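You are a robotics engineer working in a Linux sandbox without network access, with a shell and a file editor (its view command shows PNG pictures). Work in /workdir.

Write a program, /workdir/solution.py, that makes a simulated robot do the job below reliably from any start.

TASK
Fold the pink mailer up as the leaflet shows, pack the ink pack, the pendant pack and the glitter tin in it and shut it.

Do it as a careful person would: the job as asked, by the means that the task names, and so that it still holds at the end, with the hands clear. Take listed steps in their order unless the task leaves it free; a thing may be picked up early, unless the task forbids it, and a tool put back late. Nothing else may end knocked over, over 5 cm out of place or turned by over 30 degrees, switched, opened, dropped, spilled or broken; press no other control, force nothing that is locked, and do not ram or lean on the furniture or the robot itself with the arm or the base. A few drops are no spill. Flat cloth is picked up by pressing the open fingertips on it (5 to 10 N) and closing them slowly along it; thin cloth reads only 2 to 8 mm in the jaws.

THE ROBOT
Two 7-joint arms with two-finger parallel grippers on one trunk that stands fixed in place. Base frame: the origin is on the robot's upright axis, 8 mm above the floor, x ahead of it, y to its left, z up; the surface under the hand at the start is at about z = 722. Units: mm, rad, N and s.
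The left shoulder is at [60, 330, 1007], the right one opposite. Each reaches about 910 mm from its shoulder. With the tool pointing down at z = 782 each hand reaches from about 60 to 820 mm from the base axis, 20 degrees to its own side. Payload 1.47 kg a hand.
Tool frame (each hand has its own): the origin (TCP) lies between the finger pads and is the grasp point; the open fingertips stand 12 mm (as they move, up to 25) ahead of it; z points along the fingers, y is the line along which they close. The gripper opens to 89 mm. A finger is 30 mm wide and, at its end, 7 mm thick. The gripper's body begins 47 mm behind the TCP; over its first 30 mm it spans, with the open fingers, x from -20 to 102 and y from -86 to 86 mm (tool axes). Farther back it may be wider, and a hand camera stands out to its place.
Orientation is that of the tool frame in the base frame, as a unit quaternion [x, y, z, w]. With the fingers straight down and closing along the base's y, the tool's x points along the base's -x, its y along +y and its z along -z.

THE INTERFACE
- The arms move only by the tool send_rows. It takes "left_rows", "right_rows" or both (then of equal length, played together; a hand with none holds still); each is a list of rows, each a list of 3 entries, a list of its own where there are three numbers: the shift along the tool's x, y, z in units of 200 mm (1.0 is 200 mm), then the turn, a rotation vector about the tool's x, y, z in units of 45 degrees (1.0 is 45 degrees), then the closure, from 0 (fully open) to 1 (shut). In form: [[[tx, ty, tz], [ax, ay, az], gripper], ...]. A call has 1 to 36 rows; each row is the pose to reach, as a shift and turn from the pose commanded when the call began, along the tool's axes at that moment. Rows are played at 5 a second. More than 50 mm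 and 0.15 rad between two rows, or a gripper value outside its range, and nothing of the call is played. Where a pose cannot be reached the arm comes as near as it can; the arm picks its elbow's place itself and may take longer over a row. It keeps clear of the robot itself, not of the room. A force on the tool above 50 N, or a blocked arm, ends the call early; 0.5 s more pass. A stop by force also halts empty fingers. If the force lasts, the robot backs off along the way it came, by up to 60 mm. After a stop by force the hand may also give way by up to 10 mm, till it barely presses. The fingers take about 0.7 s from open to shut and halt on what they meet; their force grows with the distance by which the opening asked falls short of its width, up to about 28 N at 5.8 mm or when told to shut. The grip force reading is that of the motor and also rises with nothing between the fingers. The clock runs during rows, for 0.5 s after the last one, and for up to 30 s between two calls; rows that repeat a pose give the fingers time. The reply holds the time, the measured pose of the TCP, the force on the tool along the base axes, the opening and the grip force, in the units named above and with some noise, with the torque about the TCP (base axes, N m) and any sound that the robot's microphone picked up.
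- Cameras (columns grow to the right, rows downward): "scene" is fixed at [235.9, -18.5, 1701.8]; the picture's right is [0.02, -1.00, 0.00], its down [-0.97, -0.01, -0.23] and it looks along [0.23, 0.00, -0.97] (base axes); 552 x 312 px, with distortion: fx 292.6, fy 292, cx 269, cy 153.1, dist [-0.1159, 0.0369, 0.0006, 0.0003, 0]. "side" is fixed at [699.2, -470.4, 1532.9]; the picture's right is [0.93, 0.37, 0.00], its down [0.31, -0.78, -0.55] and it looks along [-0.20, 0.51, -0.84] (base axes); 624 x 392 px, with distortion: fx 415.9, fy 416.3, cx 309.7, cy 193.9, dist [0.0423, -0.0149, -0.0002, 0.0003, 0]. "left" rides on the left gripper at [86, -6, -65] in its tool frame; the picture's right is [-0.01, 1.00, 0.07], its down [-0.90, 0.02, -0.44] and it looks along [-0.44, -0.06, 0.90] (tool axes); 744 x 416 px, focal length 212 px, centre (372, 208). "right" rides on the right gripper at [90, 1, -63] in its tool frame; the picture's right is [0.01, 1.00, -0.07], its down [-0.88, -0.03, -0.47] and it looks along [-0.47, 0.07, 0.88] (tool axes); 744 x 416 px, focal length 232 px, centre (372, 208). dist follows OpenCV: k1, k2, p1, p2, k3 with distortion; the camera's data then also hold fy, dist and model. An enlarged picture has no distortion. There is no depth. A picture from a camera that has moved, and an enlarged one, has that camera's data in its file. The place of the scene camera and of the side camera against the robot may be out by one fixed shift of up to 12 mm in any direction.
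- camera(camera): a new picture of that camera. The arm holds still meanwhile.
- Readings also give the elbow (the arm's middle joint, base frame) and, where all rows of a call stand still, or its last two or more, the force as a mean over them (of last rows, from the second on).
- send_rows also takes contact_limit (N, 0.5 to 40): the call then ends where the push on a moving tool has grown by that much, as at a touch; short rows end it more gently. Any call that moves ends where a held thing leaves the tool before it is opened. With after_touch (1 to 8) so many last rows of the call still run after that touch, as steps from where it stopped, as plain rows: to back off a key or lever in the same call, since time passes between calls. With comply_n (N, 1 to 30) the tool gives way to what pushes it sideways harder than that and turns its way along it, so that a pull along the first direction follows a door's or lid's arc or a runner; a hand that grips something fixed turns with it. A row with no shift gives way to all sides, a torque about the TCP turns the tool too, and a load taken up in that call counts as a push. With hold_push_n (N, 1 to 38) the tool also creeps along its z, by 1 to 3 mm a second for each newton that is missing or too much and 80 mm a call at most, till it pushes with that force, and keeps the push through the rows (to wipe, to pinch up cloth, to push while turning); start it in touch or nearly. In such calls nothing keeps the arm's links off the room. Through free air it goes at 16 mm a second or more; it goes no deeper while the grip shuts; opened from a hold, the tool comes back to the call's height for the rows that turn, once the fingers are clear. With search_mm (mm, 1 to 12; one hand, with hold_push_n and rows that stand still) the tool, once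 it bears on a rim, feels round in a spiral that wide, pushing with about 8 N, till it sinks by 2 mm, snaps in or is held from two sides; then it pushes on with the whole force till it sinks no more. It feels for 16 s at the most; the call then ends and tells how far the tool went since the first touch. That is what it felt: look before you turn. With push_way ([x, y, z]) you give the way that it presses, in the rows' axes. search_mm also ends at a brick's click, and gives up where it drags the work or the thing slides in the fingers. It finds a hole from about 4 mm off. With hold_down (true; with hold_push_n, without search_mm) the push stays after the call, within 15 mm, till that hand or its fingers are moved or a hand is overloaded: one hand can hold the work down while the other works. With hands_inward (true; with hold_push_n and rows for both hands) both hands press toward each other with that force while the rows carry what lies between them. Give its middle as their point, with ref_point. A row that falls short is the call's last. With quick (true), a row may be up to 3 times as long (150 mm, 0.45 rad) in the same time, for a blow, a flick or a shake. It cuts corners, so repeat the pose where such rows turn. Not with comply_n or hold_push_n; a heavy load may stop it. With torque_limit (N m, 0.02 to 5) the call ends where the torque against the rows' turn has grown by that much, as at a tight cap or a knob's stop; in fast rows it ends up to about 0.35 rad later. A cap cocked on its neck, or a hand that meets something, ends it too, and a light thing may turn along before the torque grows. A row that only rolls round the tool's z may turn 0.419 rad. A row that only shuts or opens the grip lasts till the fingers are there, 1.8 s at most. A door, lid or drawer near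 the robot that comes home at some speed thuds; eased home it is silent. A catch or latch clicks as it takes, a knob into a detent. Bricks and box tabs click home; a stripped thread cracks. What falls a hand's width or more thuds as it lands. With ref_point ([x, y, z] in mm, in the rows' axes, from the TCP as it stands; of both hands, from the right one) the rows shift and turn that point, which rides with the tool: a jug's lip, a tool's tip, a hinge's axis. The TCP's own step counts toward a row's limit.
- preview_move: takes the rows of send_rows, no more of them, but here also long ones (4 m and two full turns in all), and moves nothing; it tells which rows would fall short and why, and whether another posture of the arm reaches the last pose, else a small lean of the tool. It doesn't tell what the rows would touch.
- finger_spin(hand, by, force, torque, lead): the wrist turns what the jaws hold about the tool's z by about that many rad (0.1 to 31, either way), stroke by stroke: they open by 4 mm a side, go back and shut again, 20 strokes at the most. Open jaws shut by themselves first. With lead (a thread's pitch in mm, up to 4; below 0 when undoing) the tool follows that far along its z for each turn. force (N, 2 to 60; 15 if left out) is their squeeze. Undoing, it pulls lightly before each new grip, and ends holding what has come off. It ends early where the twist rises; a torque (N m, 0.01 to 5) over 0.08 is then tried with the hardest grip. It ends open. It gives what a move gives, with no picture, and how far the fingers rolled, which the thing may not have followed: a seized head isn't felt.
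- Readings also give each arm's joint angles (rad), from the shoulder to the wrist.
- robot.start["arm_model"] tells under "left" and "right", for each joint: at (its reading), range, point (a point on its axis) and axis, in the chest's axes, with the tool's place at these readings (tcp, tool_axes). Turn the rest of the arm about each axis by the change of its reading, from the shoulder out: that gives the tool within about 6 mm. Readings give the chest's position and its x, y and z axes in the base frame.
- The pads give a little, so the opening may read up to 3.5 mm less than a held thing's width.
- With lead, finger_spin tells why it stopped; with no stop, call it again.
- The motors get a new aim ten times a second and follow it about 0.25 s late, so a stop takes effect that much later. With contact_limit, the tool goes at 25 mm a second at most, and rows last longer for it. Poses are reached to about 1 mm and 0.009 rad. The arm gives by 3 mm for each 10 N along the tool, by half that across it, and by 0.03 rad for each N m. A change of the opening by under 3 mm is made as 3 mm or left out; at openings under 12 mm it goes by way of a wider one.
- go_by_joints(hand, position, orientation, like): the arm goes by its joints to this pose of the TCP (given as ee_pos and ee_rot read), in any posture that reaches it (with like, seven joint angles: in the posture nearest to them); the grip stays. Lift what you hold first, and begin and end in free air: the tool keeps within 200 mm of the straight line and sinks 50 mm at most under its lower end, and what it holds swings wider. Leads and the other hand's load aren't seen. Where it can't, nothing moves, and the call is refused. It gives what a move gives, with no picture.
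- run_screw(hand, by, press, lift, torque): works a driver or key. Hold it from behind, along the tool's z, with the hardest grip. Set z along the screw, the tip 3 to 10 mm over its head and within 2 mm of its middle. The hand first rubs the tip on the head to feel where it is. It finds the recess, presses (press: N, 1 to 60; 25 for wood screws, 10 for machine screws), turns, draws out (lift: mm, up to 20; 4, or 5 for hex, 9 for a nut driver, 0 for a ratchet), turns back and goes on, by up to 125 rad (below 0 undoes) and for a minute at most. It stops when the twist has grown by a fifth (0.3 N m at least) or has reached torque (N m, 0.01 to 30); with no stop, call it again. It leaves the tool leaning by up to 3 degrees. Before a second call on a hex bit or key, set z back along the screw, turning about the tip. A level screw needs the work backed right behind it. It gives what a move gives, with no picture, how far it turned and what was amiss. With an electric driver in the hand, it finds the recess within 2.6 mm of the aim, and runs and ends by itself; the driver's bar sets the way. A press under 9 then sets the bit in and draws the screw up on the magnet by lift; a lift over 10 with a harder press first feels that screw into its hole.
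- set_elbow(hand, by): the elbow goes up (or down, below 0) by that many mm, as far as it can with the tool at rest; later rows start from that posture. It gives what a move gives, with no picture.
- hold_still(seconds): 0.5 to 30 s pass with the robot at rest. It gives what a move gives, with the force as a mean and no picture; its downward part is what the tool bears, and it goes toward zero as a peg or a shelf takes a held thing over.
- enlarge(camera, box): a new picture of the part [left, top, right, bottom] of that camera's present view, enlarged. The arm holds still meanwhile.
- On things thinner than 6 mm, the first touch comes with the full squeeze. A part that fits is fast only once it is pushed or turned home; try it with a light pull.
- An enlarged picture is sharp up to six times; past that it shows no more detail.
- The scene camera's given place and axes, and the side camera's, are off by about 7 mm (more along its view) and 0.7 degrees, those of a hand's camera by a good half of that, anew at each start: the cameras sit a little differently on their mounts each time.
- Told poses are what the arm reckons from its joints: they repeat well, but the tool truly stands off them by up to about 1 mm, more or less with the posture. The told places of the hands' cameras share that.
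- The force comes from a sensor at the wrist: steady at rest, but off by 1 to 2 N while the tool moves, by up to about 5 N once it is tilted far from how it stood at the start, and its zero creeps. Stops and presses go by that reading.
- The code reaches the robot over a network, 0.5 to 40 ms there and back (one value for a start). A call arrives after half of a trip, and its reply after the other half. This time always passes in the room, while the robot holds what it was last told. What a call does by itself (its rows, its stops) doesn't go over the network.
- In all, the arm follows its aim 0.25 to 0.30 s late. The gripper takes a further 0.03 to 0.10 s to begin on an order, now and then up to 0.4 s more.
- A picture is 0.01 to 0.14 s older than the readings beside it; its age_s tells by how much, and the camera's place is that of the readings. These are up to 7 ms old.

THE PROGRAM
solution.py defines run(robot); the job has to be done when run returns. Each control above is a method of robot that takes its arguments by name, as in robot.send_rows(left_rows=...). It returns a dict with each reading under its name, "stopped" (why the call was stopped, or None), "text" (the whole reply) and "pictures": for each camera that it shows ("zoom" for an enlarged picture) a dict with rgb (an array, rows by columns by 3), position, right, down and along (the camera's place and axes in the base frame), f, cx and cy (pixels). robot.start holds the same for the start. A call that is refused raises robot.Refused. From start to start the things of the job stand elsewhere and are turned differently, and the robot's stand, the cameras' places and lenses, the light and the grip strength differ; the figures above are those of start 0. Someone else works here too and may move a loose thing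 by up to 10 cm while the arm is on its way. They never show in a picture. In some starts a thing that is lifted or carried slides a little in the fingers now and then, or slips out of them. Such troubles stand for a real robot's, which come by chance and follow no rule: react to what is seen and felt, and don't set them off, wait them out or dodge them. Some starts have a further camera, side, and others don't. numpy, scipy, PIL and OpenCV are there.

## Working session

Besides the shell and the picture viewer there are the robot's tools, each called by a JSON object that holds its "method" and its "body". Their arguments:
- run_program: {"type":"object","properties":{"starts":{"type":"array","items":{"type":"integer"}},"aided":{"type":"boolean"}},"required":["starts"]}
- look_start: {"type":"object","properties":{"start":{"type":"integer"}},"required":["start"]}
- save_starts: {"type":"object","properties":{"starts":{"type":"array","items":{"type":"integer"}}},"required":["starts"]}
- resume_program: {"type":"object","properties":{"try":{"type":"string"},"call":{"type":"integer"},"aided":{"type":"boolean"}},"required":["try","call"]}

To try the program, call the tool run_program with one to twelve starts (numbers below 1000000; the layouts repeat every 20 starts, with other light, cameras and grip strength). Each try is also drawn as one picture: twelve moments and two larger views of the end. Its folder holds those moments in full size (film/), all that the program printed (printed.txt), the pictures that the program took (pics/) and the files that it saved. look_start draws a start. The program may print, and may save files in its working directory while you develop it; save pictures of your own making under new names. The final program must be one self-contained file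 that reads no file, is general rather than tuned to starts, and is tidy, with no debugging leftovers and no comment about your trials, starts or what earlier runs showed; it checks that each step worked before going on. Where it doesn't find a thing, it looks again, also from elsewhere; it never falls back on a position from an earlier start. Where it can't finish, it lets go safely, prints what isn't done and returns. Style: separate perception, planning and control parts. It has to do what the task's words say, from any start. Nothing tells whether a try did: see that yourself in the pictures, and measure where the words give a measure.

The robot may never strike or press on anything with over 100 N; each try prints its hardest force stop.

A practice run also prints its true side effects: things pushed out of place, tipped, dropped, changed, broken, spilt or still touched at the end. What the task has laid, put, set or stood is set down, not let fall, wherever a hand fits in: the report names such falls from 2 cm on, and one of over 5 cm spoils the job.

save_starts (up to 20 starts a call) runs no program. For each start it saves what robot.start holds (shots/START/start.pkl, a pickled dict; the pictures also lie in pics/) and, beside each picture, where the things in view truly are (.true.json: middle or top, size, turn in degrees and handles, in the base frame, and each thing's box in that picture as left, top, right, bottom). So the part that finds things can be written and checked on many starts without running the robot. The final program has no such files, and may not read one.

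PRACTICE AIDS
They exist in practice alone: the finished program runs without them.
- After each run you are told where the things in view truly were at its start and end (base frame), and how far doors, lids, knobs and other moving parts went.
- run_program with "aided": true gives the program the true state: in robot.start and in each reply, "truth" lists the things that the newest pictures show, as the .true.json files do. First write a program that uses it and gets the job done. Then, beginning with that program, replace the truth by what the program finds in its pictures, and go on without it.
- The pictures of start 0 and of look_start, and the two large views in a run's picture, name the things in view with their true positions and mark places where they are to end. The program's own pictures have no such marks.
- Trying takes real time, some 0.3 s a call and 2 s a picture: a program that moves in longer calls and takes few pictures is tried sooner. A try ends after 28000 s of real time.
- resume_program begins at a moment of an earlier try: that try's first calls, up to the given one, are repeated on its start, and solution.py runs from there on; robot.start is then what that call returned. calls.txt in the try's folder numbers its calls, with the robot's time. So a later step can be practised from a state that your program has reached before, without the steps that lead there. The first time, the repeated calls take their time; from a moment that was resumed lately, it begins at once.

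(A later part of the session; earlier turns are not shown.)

```bash
cd /workdir && wc -l src/*.py && cat src/00_base.py src/10_model.py
```

```text
   65 src/00_base.py
  153 src/10_model.py
  293 src/20_perception.py
  246 src/30_planning.py
  186 src/40_control.py
  484 src/50_job.py
 1427 total
"""Folds the pink mailer as its leaflet shows, packs three things in it and shuts it.

Parts: geometry, models, perception, planning, control, the job.
Lengths are in mm and angles in degrees. Most places are given in the mailer's frame: the origin
lies on the table under the middle of its floor, u points to the lid, v to the left and w up.
"""
import re
from collections import namedtuple
from contextlib import suppress

import cv2
import numpy as np
from scipy.spatial.transform import Rotation

# ======================================================================== geometry

U, V, W = np.eye(3)
HANDS = ("left", "right")
SIDE = {"left": 1, "right": -1}
OTHER = {"left": "right", "right": "left"}


class Trouble(Exception):
    """A step did not go as planned."""


def vec(*values):
    return np.array(values, float)


def sin(angle):
    return np.sin(np.radians(angle))


def cos(angle):
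    return np.cos(np.radians(angle))


def wrap(angle, period=360):
    return (angle + period / 2) % period - period / 2


def bearing(way):
    return np.degrees(np.arctan2(way[1], way[0]))


def steps(first, last, size):
    """Evenly spaced values from first to last, at most size apart."""
    return np.linspace(first, last, int(np.ceil(abs(last - first) / size)) + 1)


def turn(axis, angle):
    """The rotation about a unit axis."""
    x, y, z = axis
    cross = np.array([[0, -z, y], [z, 0, -x], [-y, x, 0]], float)
    return np.eye(3) + sin(angle) * cross + (1 - cos(angle)) * cross @ cross


def rectangle(u0, u1, v0, v1):
    return [(u0, v0), (u1, v0), (u1, v1), (u0, v1)]


def raised(outline, height):
    """Plane points as points in space at one height."""
    return np.c_[np.asarray(outline, float), np.full(len(outline), float(height))]
# ======================================================================== models

CARD = 3.0                   # thickness; the creases lie at half of it
FLOOR_U, FLOOR_V = 71.4, 113.3
WALL = 68.0                  # from crease to crease
RIM = WALL + CARD / 2        # height of the upper creases
EAR_V, WING_V = 110.0, 102.3
LID, LEDGE = 140.0, 6.6
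PINK = (0.27, 0.085)         # red and blue against green, as logarithms


class Panel:
    """A flat convex piece of the blank that is creased to its parent."""

    def __init__(self, parent, pivot, axis, outline, creased):
        self.parent, self.pivot, self.axis = parent, vec(*pivot, CARD / 2), axis
        self.outline = np.array(outline, float)
        along = np.roll(self.outline, -1, 0) - self.outline
        outward = along[:, ::-1] * (1, -1) / np.linalg.norm(along, axis=1)[:, None]
        outward *= np.sign(((self.outline - self.outline.mean(0)) * outward).sum(1))[:, None]
        self.normals = np.vstack([W, -W, raised(outward, 0)])
        self.offsets = np.r_[CARD, 0, (outward * self.outline).sum(1)]
        self.is_cut = np.array([False, False] + [i not in creased for i in range(len(along))])
        marks = []
        for corner, edge, normal in zip(self.outline, along, outward):
            length = np.linalg.norm(edge)
            count = int(length / 7)
            marks += [(*(corner + edge * (i + 0.5) / count), face, *(edge / length), 0, *normal, 0)
                      for i in range(count) for face in (0, CARD)]
        self.marks = np.reshape(marks, (-1, 3, 3))     # point, direction of its edge, outward

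    def distance(self, points):
        """A lower bound of the points' distances from the panel, in the panel's frame."""
        return (points @ self.normals.T - self.offsets).max(1)


def make_panels():
    back, top = FLOOR_U + WALL, FLOOR_V + WALL
    tuck, inner = back + LID, top + LEDGE
    corner = [(tuck + 37.6 + 24 * sin(a), 74.3 + 24 * cos(a)) for a in (0, 30, 60, 90)]
    flap = [(tuck, -98.3), (tuck, 98.3)] + corner + [(u, -v) for u, v in corner[::-1]]
    ear = [(74, EAR_V), (137, EAR_V), (134, 153), (121, 177), (78, 177)]
    wing = [(274, WING_V), (141, WING_V), (150, 124), (165, 139), (183, 151), (200, 160.8), (251, 160.8)]
    panels = {
        "floor": Panel(None, (0, 0), W, rectangle(-FLOOR_U, FLOOR_U, -FLOOR_V, FLOOR_V), (0, 1, 2, 3)),
        "front": Panel("floor", (-FLOOR_U, 0), V, rectangle(-139, -FLOOR_U, -EAR_V, EAR_V), (0, 1, 2)),
        "back": Panel("floor", (FLOOR_U, 0), -V, rectangle(FLOOR_U, back, -EAR_V, EAR_V), (0, 1, 2, 3)),
        "lid": Panel("back", (back, 0), -V, rectangle(back, tuck, -WING_V, WING_V), (0, 1, 2, 3)),
        "flap": Panel("lid", (tuck, 0), -V, flap, (0,)),
    }
    for hand, side in SIDE.items():
        for name, parent, v, outline, creased in (
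                ("front ear", "front", EAR_V, np.multiply(ear, (-1, 1)), (0,)),
                ("back ear", "back", EAR_V, ear, (0,)),
                ("outer", "floor", FLOOR_V, rectangle(-71.8, 71.8, FLOOR_V, top), (0, 2)),
                ("ledge", hand + " outer", top, rectangle(-68.7, 68.7, top, inner), (0, 2)),
                ("inner", hand + " ledge", inner, [(-68.5, inner), (68.5, inner), (65.7, 254), (-65.7, 254)], (0,)),
                ("wing", "lid", WING_V, wing, (0,))):
            panels[f"{hand} {name}"] = Panel(parent, (0, side * v), side * U, np.multiply(outline, (1, side)), creased)
        wall = panels[hand + " inner"]
        wall.marks = wall.marks[abs(abs(wall.marks[:, 0, 0]) - 38) > 17]     # the tabs stand out here
    return panels


PANELS = make_panels()
NOTHING, FACE, CUT = range(3)


class Mailer:
    """Where the mailer stands and how far each of its creases is bent."""

    def __init__(self, origin, yaw, bends=None):
        self.origin, self.yaw, self.axes = np.array(origin, float), yaw, turn(W, yaw)
        self.bends = dict.fromkeys(PANELS, 0.0) | (bends or {})

    def bent(self, bends):
        return Mailer(self.origin, self.yaw, self.bends | bends)

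    def world(self, points):
        return self.origin + np.asarray(points) @ self.axes.T

    def local(self, points):
        return (points - self.origin) @ self.axes

    def contains(self, point):
        return bool((abs(self.local(point))[:2] < (FLOOR_U, FLOOR_V)).all())

    def frames(self):
        """For each panel the rotation and shift from the flat blank to the base frame."""
        frames = {None: (self.axes, self.origin)}
        for name, panel in PANELS.items():
            axes, shift = frames[panel.parent]
            bend = turn(panel.axis, self.bends[name])
            frames[name] = (axes @ bend, shift + axes @ (panel.pivot - bend @ panel.pivot))
        del frames[None]
        return frames

    def outlines(self):
        return [raised(PANELS[name].outline, CARD / 2) @ axes.T + shift
                for name, (axes, shift) in self.frames().items()]

    def distance(self, points):
        return np.min([PANELS[name].distance((points - shift) @ axes)
                       for name, (axes, shift) in self.frames().items()], axis=0)

    def cast(self, eye, rays):
        """What each ray from the eye meets first, and after how many of its lengths."""
        depth, kind = np.full(len(rays), np.inf), np.full(len(rays), NOTHING)
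        for name, (axes, shift) in self.frames().items():
            panel = PANELS[name]
            normals = panel.normals @ axes.T
            slope = normals @ rays.T + 1e-12
            meet = (panel.offsets - normals @ (eye - shift))[:, None] / slope
            entries = np.where(slope < 0, meet, -np.inf)
            entry = entries.max(0)
            hit = (entry > 0) & (entry < np.where(slope > 0, meet, np.inf).min(0)) & (entry < depth)
            depth[hit] = entry[hit]
            kind[hit] = np.where(panel.is_cut[entries[:, hit].argmax(0)], CUT, FACE)
        return kind, depth


# The face is what stands out from the table in a picture: length, width, corner radius and depth.
# The tint is the colour of its print, and period the turn after which it looks the same.
Thing = namedtuple("Thing", "name length width face tint period")
THINGS = (Thing("ink pack", 77, 46.5, (77, 46.5, 1, 17), (0.12, 0.35), 180),
          Thing("pendant pack", 51.5, 51.5, (51.5, 51.5, 1, 17), (-0.33, 0.05), 90),
          Thing("glitter tin", 47.5, 47.5, (39, 39, 19.5, 0), (0.17, -0.45), 15))
THING_HEIGHT = 17.0

OPEN = 89.0                  # the jaws' full opening
TIP = 25.0                   # from the TCP to the shut fingertips
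FINGER = 15.5                # half a finger's width


def setback(gap):
    """How far the fingertips draw back as the jaws open."""
    return 54.4 - np.sqrt(55 ** 2 - (gap / 2 - 8.5) ** 2)


def hand_blocks(gap):
    """The hand as blocks (x0, x1, y0, y1, z0, z1) in tool axes, from the shut fingertips."""
    half, z = gap / 2, -setback(gap)
    blocks = [(-21, 21, -32, 32, -100, -72), (-36, 36, -52, 52, -175, -100), (-57, -30, -22, 22, -143, -105),
              (30, 80, -7, 7, -125, -108), (72, 112, -20, 20, -125, -86), (-42, 42, -42, 42, -300, -175)]
    finger = [(FINGER, half, half + 7, z - 12, z), (FINGER, half, half + 14, z - 40, z - 12),
              (FINGER, half + 2, half + 26, z - 54, z - 40), (FINGER, half + 8, half + 34, z - 68, z - 54),
              (11, 30, 52 + 0.8 * half, -115, -60 - 0.6 * half)]
    return blocks + [(-x, x, side * y0, side * y1, z0, z1) for x, y0, y1, z0, z1 in finger for side in (1, -1)]


def block_points(block, spacing=1000):
    grid = np.meshgrid(*(steps(low, high, spacing) for low, high in np.reshape(block, (3, 2))))
    return np.stack(grid, -1).reshape(-1, 3)
```

```bash
cd /workdir && cat src/50_job.py
```

```text
# ======================================================================== the job

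class Job:
    """The leaflet's steps. The lid points to the first hand's side, the front edge to the second's."""

    def __init__(self, robot):
        self.robot, self.rig = robot, Rig(robot)
        self.cameras = {name: Camera(name) for name in ("scene",) + HANDS}
        self.first, self.second = self.rig.hands.values()
        self.holder = None

    def stages(self):
        return [("finding the blank", self.survey),
                ("raising the front wall", self.raise_front_wall),
                ("creasing the back wall", self.crease_back_wall),
                ("raising the back wall", self.raise_back_wall),
                ("folding the ears in", self.fold_ears),
                ("raising the side walls", self.raise_side_walls),
                ("locking the first side wall", self.lock_first_side),
                ("locking the second side wall", self.lock_second_side),
                ("packing the things", self.pack_things),
                ("bending the flap and the wings", self.bend_lid_flaps),
                ("shutting the lid", self.shut_lid)]

    # -------------------------------------------------------------------- looking

    @property
    def mailer(self):
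        return self.rig.frame

    def view(self, name, points=None):
        """A new picture; with points, of the part that shows them."""
        whole = self.robot.start["pictures"][name]
        size = vec(*np.shape(whole["rgb"])[1::-1])
        box = [0, 0, *size]
        if points is not None:
            pixels = View(self.cameras[name], whole).project(points)[0]
            box = [*(pixels.min(0) - 12).clip(0, size - 40), *(pixels.max(0) + 12).clip(40, size)]
        picture = self.robot.enlarge(camera=name, box=[int(edge) for edge in box])["pictures"]["zoom"]
        return View(self.cameras[name], picture, self.rig.bodies())

    def views(self, expected=None):
        outlines = self.mailer.outlines() + self.mailer.bent(expected or {}).outlines()
        return [self.view("scene", np.vstack(outlines))] + [self.view(name) for name in HANDS]

    def look(self, expected=None):
        """Finds the mailer anew; tells how its creases stand."""
        expected = expected or {}
        views = self.views(expected)
        found = track(views, self.mailer, expected)
        if confidence(views, found) < 0.5:
            views.append(self.view("scene"))
            rough = sweep_for_mailer(views[-1], self.mailer.bent(expected), 130, self.mailer.yaw + steps(-36, 36, 3))[1]
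            again = track(views, Mailer(rough.origin, rough.yaw, self.mailer.bends), expected)
            found = max(found, again, key=lambda mailer: confidence(views, mailer))
            if confidence(views, found) < 0.25:
                raise Trouble("the cameras don't show the mailer as it should stand")
        self.rig.frame = found
        return found.bends

    def insist(self, action, failure, tries=3):
        """Repeats an action till it tells that it worked."""
        if not any(action() for _ in range(tries)):
            raise Trouble(failure)

    def both(self, *poses):
        self.rig.move({self.first: poses, self.second: poses}, step=45, swing=8.5)

    # -------------------------------------------------------------------- 1: the flat blank

    def survey(self):
        views = [self.view(name) for name in self.cameras]
        below_hands = (self.first.aim.tip + self.second.aim.tip) / 2 - W * 270
        score, self.rig.frame = sweep_for_mailer(views[0], Mailer(below_hands, 0), 300, steps(-60, 60, 3))
        if score < 0.1:
            raise Trouble("the scene camera doesn't show the blank")
        self.both(*(moved(pose, w=50) for pose in rolling(-120, 0)))
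        views += [self.view(name) for name in HANDS]
        self.both(resting())
        views += [self.view(name) for name in self.cameras] + [self.view("scene", np.vstack(self.mailer.outlines()))]
        self.rig.frame = sweep_for_mailer(views[5], self.mailer, 130, self.mailer.yaw + steps(-30, 30, 2))[1]
        learn_colours(views[3:6], self.mailer)
        self.rig.frame = calibrate(views, self.mailer, 30)
        if self.mailer.local(np.zeros(3))[1] < 0:
            self.first, self.second = self.second, self.first
        probe = standing(15, 20, lean(90))
        self.holder = holder = self.second if self.second.shoulder[1] > 70 else self.first     # lest the arms cross
        self.rig.move({holder.other: rolling(0, -180), holder: [moved(probe, w=w) for w in (150, 80, 25)]}, 45, 8.5)
        if not holder.touch(moved(probe, w=-20), 4):
            raise Trouble("the table is not where the cameras show it")
        height = holder.reached.tip[2] - CARD
        self.rig.frame = calibrate(views, Mailer(self.mailer.origin + W * height, self.mailer.yaw), 0.05)
        holder.rise(40)

    # -------------------------------------------------------------------- 2: front and back walls

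    def pin(self, hand, pose, force, brace=0):
        """Holds the card down, and again if it has been moved meanwhile."""
        def attempt():
            hand.pin(pose, force, brace)
            self.look()
            if np.linalg.norm(hand.reached.tip - pose.tip) < 12:
                return True
            hand.rise(90)
            return False
        self.insist(attempt, "the card could not be held down")

    def raise_front_wall(self):
        hand, helper = self.holder.other, self.holder
        self.pin(helper, standing(15, 20, lean(90, 22), OPEN), 32, 4)
        hand.go(edge_pose(-1, -10, 50, 0, 0))
        self.look()
        self.insist(lambda: self.lift_front_edge(hand), "the front edge could not be lifted", 5)
        hand.go(moved(hand.pose, w=90), *rolling(-180, 0), swing=8.5)
        helper.rise(30)
        if helper is self.first:
            helper.go(moved(helper.pose, w=60), resting(0))
        hand, helper = self.first, self.second
        self.pin(helper, standing(35, 68, lean(90, 25)), 32, 4)
        self.insist(lambda: self.push_front_wall(hand), "the front wall does not stay up")
        hand.go(moved(hand.pose, u=-15, w=110))
        helper.rise(100)
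        self.both(resting())

    def lift_front_edge(self, hand):
        start = edge_pose(-1, -4, -2.5, -2, 4)
        hand.go(moved(start, w=28), moved(start, w=6))
        hand.go(start, step=2)
        pose = start
        while -hand.force[0] < 7 + 0.5 * max(0, hand.force[2]) and pose.tip[0] < start.tip[0] + 18:
            pose = moved(pose, u=1.5, w=-0.5 * (hand.force[2] < 5))
            hand.go(pose, step=1)
        edge = hand.reached.tip[0] - start.tip[0] - 4
        drag, slip, rise = edge_lift(edge, pose.tip[0] - hand.reached.tip[0])
        hand.go(*drag, *slip, step=2, swing=1.8)
        hand.go(*rise, step=5)
        hand.go(*(moved(pose, u=-3) for pose in rise[::-2]), edge_pose(1, -8, 8, 0, 0), edge_pose(1, -12, 50, 0, 0))
        return self.look({"front": 21})["front"] > 14

    def push_front_wall(self, hand):
        path = [front_wall_push(angle) for angle in steps(max(14, self.mailer.bends["front"] - 8), 148, 8)]
        hand.go(moved(path[0], u=-18, w=70), moved(path[0], u=-18, w=20), moved(path[0], u=-16), moved(path[0], u=-16))
        hand.go(*path, step=9)
        hand.go(*(front_wall_push(angle) for angle in steps(140, 50, 15)))
        return self.look({"front": 80, "left front ear": -9, "right front ear": -9})["front"] > 62

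    def grip_front_wall(self, hand):
        def attempt():
            above, low = around_front_wall(self.mailer.bends["front"])
            hand.go(above, low)
            hand.go(moved(FRONT_GRIP, u=-1.5, gap=18), *[FRONT_GRIP] * 3, moved(FRONT_GRIP, w=-2))
            self.look({"front": 90})
            if 1.5 < hand.reached.gap < 6 and np.linalg.norm(hand.reached.tip - FRONT_GRIP.tip) < 12:
                return True
            self.leave_front_wall(hand)
            return False
        self.insist(attempt, "the front wall could not be gripped")

    def leave_front_wall(self, hand, rests_at=71):
        hand.go(*[moved(hand.pose, u=-2, gap=44)] * 2)
        hand.go(*around_front_wall(rests_at)[::-1])
        self.look({"front": rests_at})

    def crease_back_wall(self):
        hand, helper = self.second, self.first

        def attempt():
            self.pin(helper, standing(108, 60, lean(90, 20, -12)), 28)
            self.grip_front_wall(hand)
            hand.go(*(floor_swing(angle) for angle in [*steps(5, 82, 5), *steps(75, 40, 7)]))
            helper.rise(30)
            helper.go(at(120, 90, 100, helper.pose.axes), at(120, 250, 170, helper.pose.axes), resting())
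            hand.go(*(floor_swing(angle) for angle in steps(35, 0, 5)))
            return self.look({"back": 27})["back"] > 12
        self.insist(attempt, "the back wall does not take a crease", 1)
        self.leave_front_wall(hand)

    def raise_back_wall(self):
        hand, helper = self.first, self.second
        hold = standing(0, 215, lean(90, 25), OPEN)
        helper.go(at(-60, 100, 125, hold.axes), moved(hold, w=115))
        self.pin(helper, hold, 20)

        def attempt():
            slope = self.mailer.bends["back"] + 0.65 * self.mailer.bends["lid"]
            path = [lid_sweep(angle) for angle in steps(slope, 161, 4)]
            hand.go(moved(path[0], u=30, v=60, back=90), moved(path[0], u=20, back=60), moved(path[0], u=18))
            hand.go(*path, step=16)
            hand.go(*(lid_sweep(angle) for angle in steps(150, 56, 7)))
            hand.go(moved(hand.pose, v=70, back=60), resting())
            return self.look({"back": 67, "lid": 0})["back"] > 58
        self.insist(attempt, "the back wall does not stay up")
        helper.rise(115)

    # -------------------------------------------------------------------- 3: ears

    def fold_ears(self):
        for hand in (self.first, self.second):
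            self.grip_front_wall(hand.other)
            self.insist(lambda: self.fold_back_ear(hand), "a back ear does not stay in")
            self.insist(lambda: self.fold_front_ear(hand), "a front ear does not stay in")
            if hand is self.first:
                self.leave_front_wall(self.second)
                self.second.go(at(0, 220, 130, lean(90, 25)))

    def fold_back_ear(self, hand):
        ear = f"{hand.name} back ear"
        path = [back_ear_sweep(angle, self.mailer.bends["back"]) for angle in steps(0, 172, 10)]
        if self.mailer.bends[ear] < 45:
            hand.go(at(125, 240, 130, lean(70, 25), 0), at(125, 200, 80, path[0].axes), at(125, 152, 28, path[0].axes), *path[:4], step=25)
        else:
            hand.go(moved(path[4], back=90))
        hand.go(*path[4:], *path[-2:6:-1], step=14)
        hand.go(moved(hand.pose, back=30), at(0, 190, 120, lean(70, 18)))
        return self.look({ear: 86})[ear] > 76

    def fold_front_ear(self, hand):
        ear = f"{hand.name} front ear"
        path = [front_ear_sweep(angle) for angle in steps(self.mailer.bends[ear] - 22, 172, 10)]
        hand.go(moved(path[0], v=10, w=68), path[0])
        hand.go(*path, *(front_ear_sweep(angle) for angle in steps(160, 85, 15)), step=14)
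        hand.go(moved(hand.pose, v=20, w=80), at(-10, 190, 140, lean(70, 18)))
        return self.look({ear: 87})[ear] > 76

    # -------------------------------------------------------------------- 4: outer side walls

    def raise_side_walls(self):
        self.crease_side(self.second)
        self.second.go(at(-60, 170, 140, lean(90, 20)))
        self.leave_front_wall(self.first)
        self.first.go(resting())
        self.grip_front_wall(self.second)
        self.crease_side(self.first)

    def crease_side(self, hand):
        helper, wall = hand.other, f"{hand.name} outer"

        def attempt():
            grip, under = moved(FRONT_GRIP, w=-2), side_raise(12)
            hand.go(at(15, 295, 90, lean(0, 20, -20), 0))
            helper.go(tilted(grip), step=5, swing=1.5)
            hand.go(moved(under, v=35), under)
            helper.go(grip, step=5, swing=1.5)
            hand.go(*(side_raise(angle) for angle in steps(15, 95, 4)))
            hand.go(*(side_raise(angle) for angle in steps(88, 28, 10)), moved(side_raise(28), v=30, w=15),
                    resting(0))
            return self.look({wall: 41})[wall] > 25
        self.insist(attempt, "a side wall does not take a crease")

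    # -------------------------------------------------------------------- 5: inner side walls

    def lock_first_side(self):
        hand, helper = self.first, self.second
        self.leave_front_wall(helper)
        helper.go(on_ears(112, OPEN, -10), on_ears(84, OPEN))
        helper.go(*(on_ears(*pair) for pair in ((75, OPEN), (71, 87), (68, 80), (65, 73), (63, 66), (62, 66))), step=1.5)
        helper.press(12)
        self.look({"front": 90, "back": 90})
        self.start_roll(hand)
        helper.go(on_ears(66, 66, -2), step=2)
        self.finish_roll(hand)
        self.grip_side_wall(hand)
        helper.rise(30)
        helper.go(moved(helper.pose, u=-30, w=30, gap=20), at(-30, 220, 150, lean(45, 15, 10)), resting(0, 0))

    def lock_second_side(self):
        self.look({"front": 88, "back": 88})
        self.start_roll(self.second)
        self.finish_roll(self.second)
        self.both(*[moved(SIDE_HOLD, gap=35)] * 2)
        self.both(OVER_SIDE, resting(0))
        bends = self.look({f"{name} outer": 88 for name in HANDS})
        if min(bends[f"{name} outer"] for name in HANDS) < 82:
            raise Trouble("a side wall does not stay locked")

    def start_roll(self, hand):
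        first = max(12, self.mailer.bends[f"{hand.name} outer"] - 12)
        hand.go(at(15, 275, 110, lean(0, 20, -20), 0), moved(side_raise(first), v=20, w=10), side_raise(first))
        hand.go(*(side_raise(angle) for angle in steps(first, 90, 7)))
        hand.go(*(side_roll(angle) for angle in steps(10, 60, 5)), step=4, swing=2)

    def finish_roll(self, hand):
        hand.go(*(side_roll(angle) for angle in steps(70, 175, 5)), step=4, swing=2)
        self.rig.clicks = 0
        for _ in range(3):
            self.insist(lambda: self.pinch_side_wall(hand), "an inner wall's tabs do not reach their slots", 6)
            hand.go(*[moved(side_pinch(SIDE_WALL, 13), w=0.5)] * 2)
            hand.go(moved(SIDE_GRIP, gap=13), step=4)
            hand.go(*[moved(SIDE_GRIP, gap=10)] * 3)
            hand.touch(moved(SIDE_GRIP, w=-21, gap=10), 28)      # the palm presses the wall home
            hand.go(moved(SIDE_GRIP, w=-6, gap=10), *[moved(SIDE_GRIP, gap=35)] * 2)
            if self.rig.clicks >= 2:
                break
        self.rig.frame = self.mailer.bent({f"{hand.name} {name}": 90 for name in ("outer", "ledge", "inner")})
        self.look()

    @staticmethod
    def pinch_side_wall(hand):
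        hand.go(*(side_pinch(width, 0) for width in (20, 13, 11, 11)))
        if hand.reached.gap < 11:
            return True
        hand.go(*(side_pinch(width, width) for width in (30, 36, 36)))
        return False

    @staticmethod
    def grip_side_wall(hand):
        hand.go(moved(SIDE_HOLD, gap=35), moved(SIDE_HOLD, gap=15), SIDE_HOLD, SIDE_HOLD)
        if not 6 < hand.reached.gap < 13:
            raise Trouble("the side wall could not be gripped")

    # -------------------------------------------------------------------- packing

    def pack_things(self):
        for thing in THINGS:
            for attempt in range(7):
                self.look()
                sightings = self.find_things(thing, attempt in (3, 5))
                if thing in sightings and self.mailer.contains(sightings[thing].foot):
                    break
                if thing in sightings and attempt < 6:
                    self.pack(thing, sightings.pop(thing), sightings)
            else:
                raise Trouble(f"the {thing.name} could not be " + ("packed" if thing in sightings else "found"))

    def find_things(self, wanted, from_near):
        """Where the things lie, as the scene camera shows it or, failing that, the hands' cameras."""
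        middle = self.mailer.world((150, 0, 0))
        views = [self.view("scene", self.mailer.world(raised(rectangle(-150, 480, -480, 450), 0)))]
        sightings = {thing: spot_thing(views[0], thing, middle, 480, 3) for thing in THINGS}
        if from_near or sightings[wanted].score < SURE:
            views = []
            for u in (60, 220, 60):
                self.both(holding(u, TURNING_PLACE[1], 150, 0, OPEN))
                views += [self.view(name) for name in HANDS]
            self.both(resting(0))
            sightings[wanted] = max((spot_thing(view, wanted, middle, 480, 3) for view in views[:4]), key=lambda seen: seen.score)
        return {thing: seen for thing, seen in sightings.items() if seen.score >= SURE}

    def pack(self, thing, seen, others):
        hand = self.rig.hands["left" if self.mailer.local(seen.foot)[1] > 0 else "right"]
        neighbours = [(hand.locate(other)[0], np.hypot(kind.length, kind.width) / 2) for kind, other in others.items()]
        if self.pick_up(hand, thing, seen, neighbours) and self.bring_alongside(hand, thing):
            self.set_in(hand, thing)
        hand.go(resting(0, OPEN))

    def pick_up(self, hand, thing, seen, neighbours):
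        place, yaw = hand.locate(seen)
        roll = choose_roll(thing, place, yaw, hand.shoulder, BLANK.bent(self.mailer.bends), neighbours)
        hand.go(*(holding(*TURNING_PLACE, 90, angle, OPEN) for angle in steps(0, roll, 60)), over_thing(thing, place, 55, roll))
        for height in (22, 0):
            before, seen = seen, spot_thing(self.view(hand.name), thing, seen.foot, 60, 1)
            if seen.score < SURE or np.linalg.norm(seen.foot - before.foot) > 8 + height:
                break
            place, yaw = hand.locate(seen)
            roll += wrap(yaw - roll, thing.period) * (thing.period > 45)
            if hand.touch(over_thing(thing, place, height, roll, thing.width + 24), 5):
                break
        else:
            hand.go(*(moved(hand.pose, gap=gap) for gap in (thing.width + 8, *[thing.width - 12] * 3)))
        hand.go(holding(*hand.pose.tip[:2], 28, roll), step=15)
        hand.go(*(holding(*TURNING_PLACE, 28, angle) for angle in steps(roll, 0, 60)))
        return hand.reached.gap > hand.aim.gap + 4

    def bring_alongside(self, hand, thing):
        """Carries the thing to the mailer's side; sets it down there if it has shifted in the jaws."""
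        hand.go(holding(30, 260, 28, 0), holding(ROW_U - 6, 230, 28, 0))
        self.look()
        foot = hand.to_base(at(ROW_U - 6 + overhang(thing), 230, 28, hand.pose.axes)).tip
        seen = spot_thing(self.view(hand.name), thing, foot, 40, 1)
        if np.linalg.norm(seen.foot - foot) < 12 and abs(hand.reached.gap - thing.width) < 8:
            return True
        hand.set_down()
        hand.go(moved(hand.pose, w=40))
        return False

    @staticmethod
    def set_in(hand, thing):
        side, width = BERTHS[thing.name] * SIDE[hand.name], hand.reached.gap
        v = side * (SET_DOWN_V - width / 2) if side else -2.5 * SIDE[hand.name]
        hand.go(holding(ROW_U - 6, 200, 40, 0), holding(ROW_U - 6, 175, 86, 0), holding(ROW_U - 6, v, 86, 0),
                holding(ROW_U, v, 60, 0), holding(ROW_U, v, 32, 0))
        if hand.reached.gap > hand.aim.gap + 4:
            hand.set_down()
            hand.go(holding(ROW_U, v, 28, 0), step=15)
            if side:
                beside = side * (SET_DOWN_V - width - 19)
                hand.go(*(holding(ROW_U, beside, 28, 0, gap) for gap in (30, 10, 0, 0)))
                if not hand.touch(holding(ROW_U, beside, 6, 0), 4):
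                    hand.go(holding(ROW_U, side * (ROW_END - width - 12), 6, 0), step=6)
        hand.go(holding(ROW_U - 6, 0, 40, 0), holding(ROW_U - 10, 0, 100, 0))

    # -------------------------------------------------------------------- 6: tuck flap and wings

    def bend_lid_flaps(self):
        hand, helper = self.second, self.first
        self.look()
        helper.go(OVER_SIDE)
        self.grip_side_wall(helper)
        self.rig.frame = Mailer(self.mailer.world(30 * U), self.mailer.yaw - np.clip(self.mailer.yaw, -24, 24), self.mailer.bends)
        helper.go(SIDE_HOLD, step=6, swing=2)      # square to the robot, both arms have room at its sides
        self.insist(lambda: self.bend_flap(hand), "the tuck flap does not take a crease")
        self.insist(lambda: self.sweep_wing(hand), "a wing does not take a crease")
        self.insist(lambda: self.square_wing(hand), "a wing does not stay square")
        helper.go(*[moved(SIDE_HOLD, gap=35)] * 2)
        helper.go(OVER_SIDE, at(-20, 210, 150, lean(45, 30, 10)))
        self.grip_front_wall(hand)
        self.insist(lambda: self.sweep_wing(helper), "a wing does not take a crease")

    def bend_flap(self, hand):
        hand.go(at(0, 220, 200, lean(45, 30, 10)), moved(flap_fork(0, 36), back=110))
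        bends = self.look()
        first, lid = bends["flap"], 180 - bends["back"] - bends["lid"]
        hand.go(moved(flap_fork(first, 36, lid), back=70), flap_fork(first, 36, lid))
        hand.go(*(flap_fork(angle, 6.2, lid) for angle in [first, first, *steps(first, 132, 5)]))
        hand.go(*(flap_fork(angle, 6.2, lid) for angle in steps(125, 65, 10)), *[flap_fork(65, 36, lid)] * 2)
        hand.go(moved(flap_fork(65, 36, lid), back=130), at(40, 230, 190, lean(90, 55)))
        return self.look({"flap": 67})["flap"] > 50

    def sweep_wing(self, hand):
        wing = f"{hand.name} wing"
        path = [wing_sweep(angle) for angle in steps(-20, 120, 10)]
        hand.go(moved(path[0], v=75, w=25), path[0])
        hand.go(*path, step=9)
        hand.go(at(35, 160, 140, path[-1].axes), at(35, 200, 170, path[-1].axes))
        return self.look({wing: 56})[wing] > 35

    def square_wing(self, hand):
        wing = f"{hand.name} wing"
        self.pinch_wing(hand, 65, 70)
        self.robot.hold_still(seconds=4)
        hand.go(wing_pinch(68, 45, along=70), step=6)
        hand.go(wing_pinch(165, 55, along=70), at(-40, 190, 150, lean(90, 20)))
        return self.look({wing: 95})[wing] > 86

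    @staticmethod
    def pinch_wing(hand, v, along):
        hand.go(*(wing_pinch(depth, 48, along=along) for depth in (175, 160)))
        hand.go(wing_pinch(80, 48, along=along), wing_pinch(v, 45, along=along), step=12)
        hand.go(wing_pinch(v, 25, along=along), *[wing_pinch(v, 12, along=along)] * 2, step=4)

    # -------------------------------------------------------------------- 7: the lid

    def shut_lid(self):
        hand, carrier = self.second, self.first

        def carried(slope):
            return wing_pinch(73, 12, slope)

        self.pinch_wing(carrier, 73, 86)
        self.rig.frame = self.mailer.bent({f"{carrier.name} wing": 172})
        self.leave_front_wall(hand, 89)
        hand.go(at(-60, 200, 240, lean(90, 15), OPEN))
        carrier.go(*(carried(slope) for slope in steps(90, 40, 5)), step=9)
        self.look({"lid": 50})
        start = flap_tuck(40, 50, OPEN)
        hand.go(moved(start, w=50), start)
        hand.go(*(flap_tuck(40, bend, ramp(bend, (67, OPEN), (113, 76))) for bend in steps(60, 113, 10)), step=4)
        slopes = steps(38, 21, 2)
        self.rig.move({hand: [flap_tuck(slope, 113, 76) for slope in slopes], carrier: [carried(slope) for slope in slopes]})
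        carrier.go(*[wing_pinch(73, 16, 21)] * 3)
        carrier.go(wing_pinch(150, 16, 21, 110), step=10)
        hand.go(lid_press(20, 62, 84), lid_press(10, 68, OPEN), lid_press(3, 72, OPEN), step=3)
        hand.touch(moved(lid_press(0, 72, OPEN), w=-8), 15)
        hand.rise(70)
        self.both(resting())
        self.rig.frame = self.mailer.bent({"flap": 89, f"{carrier.name} wing": 100})
        if self.look({"lid": 91})["lid"] < 85:
            raise Trouble("the lid does not stay shut")


def run(robot):
    job = Job(robot)
    stages = job.stages()
    for index, (name, stage) in enumerate(stages):
        try:
            stage()
        except (Trouble, robot.Refused) as trouble:
            for hand in job.rig.hands.values():
                with suppress(Trouble, robot.Refused):
                    hand.withdraw()
            print(f"Stopped while {name}: {trouble}.")
            print("Not done:", ", ".join(name for name, _ in stages[index:]))
            return
    print("The mailer is folded, packed and shut.")
```

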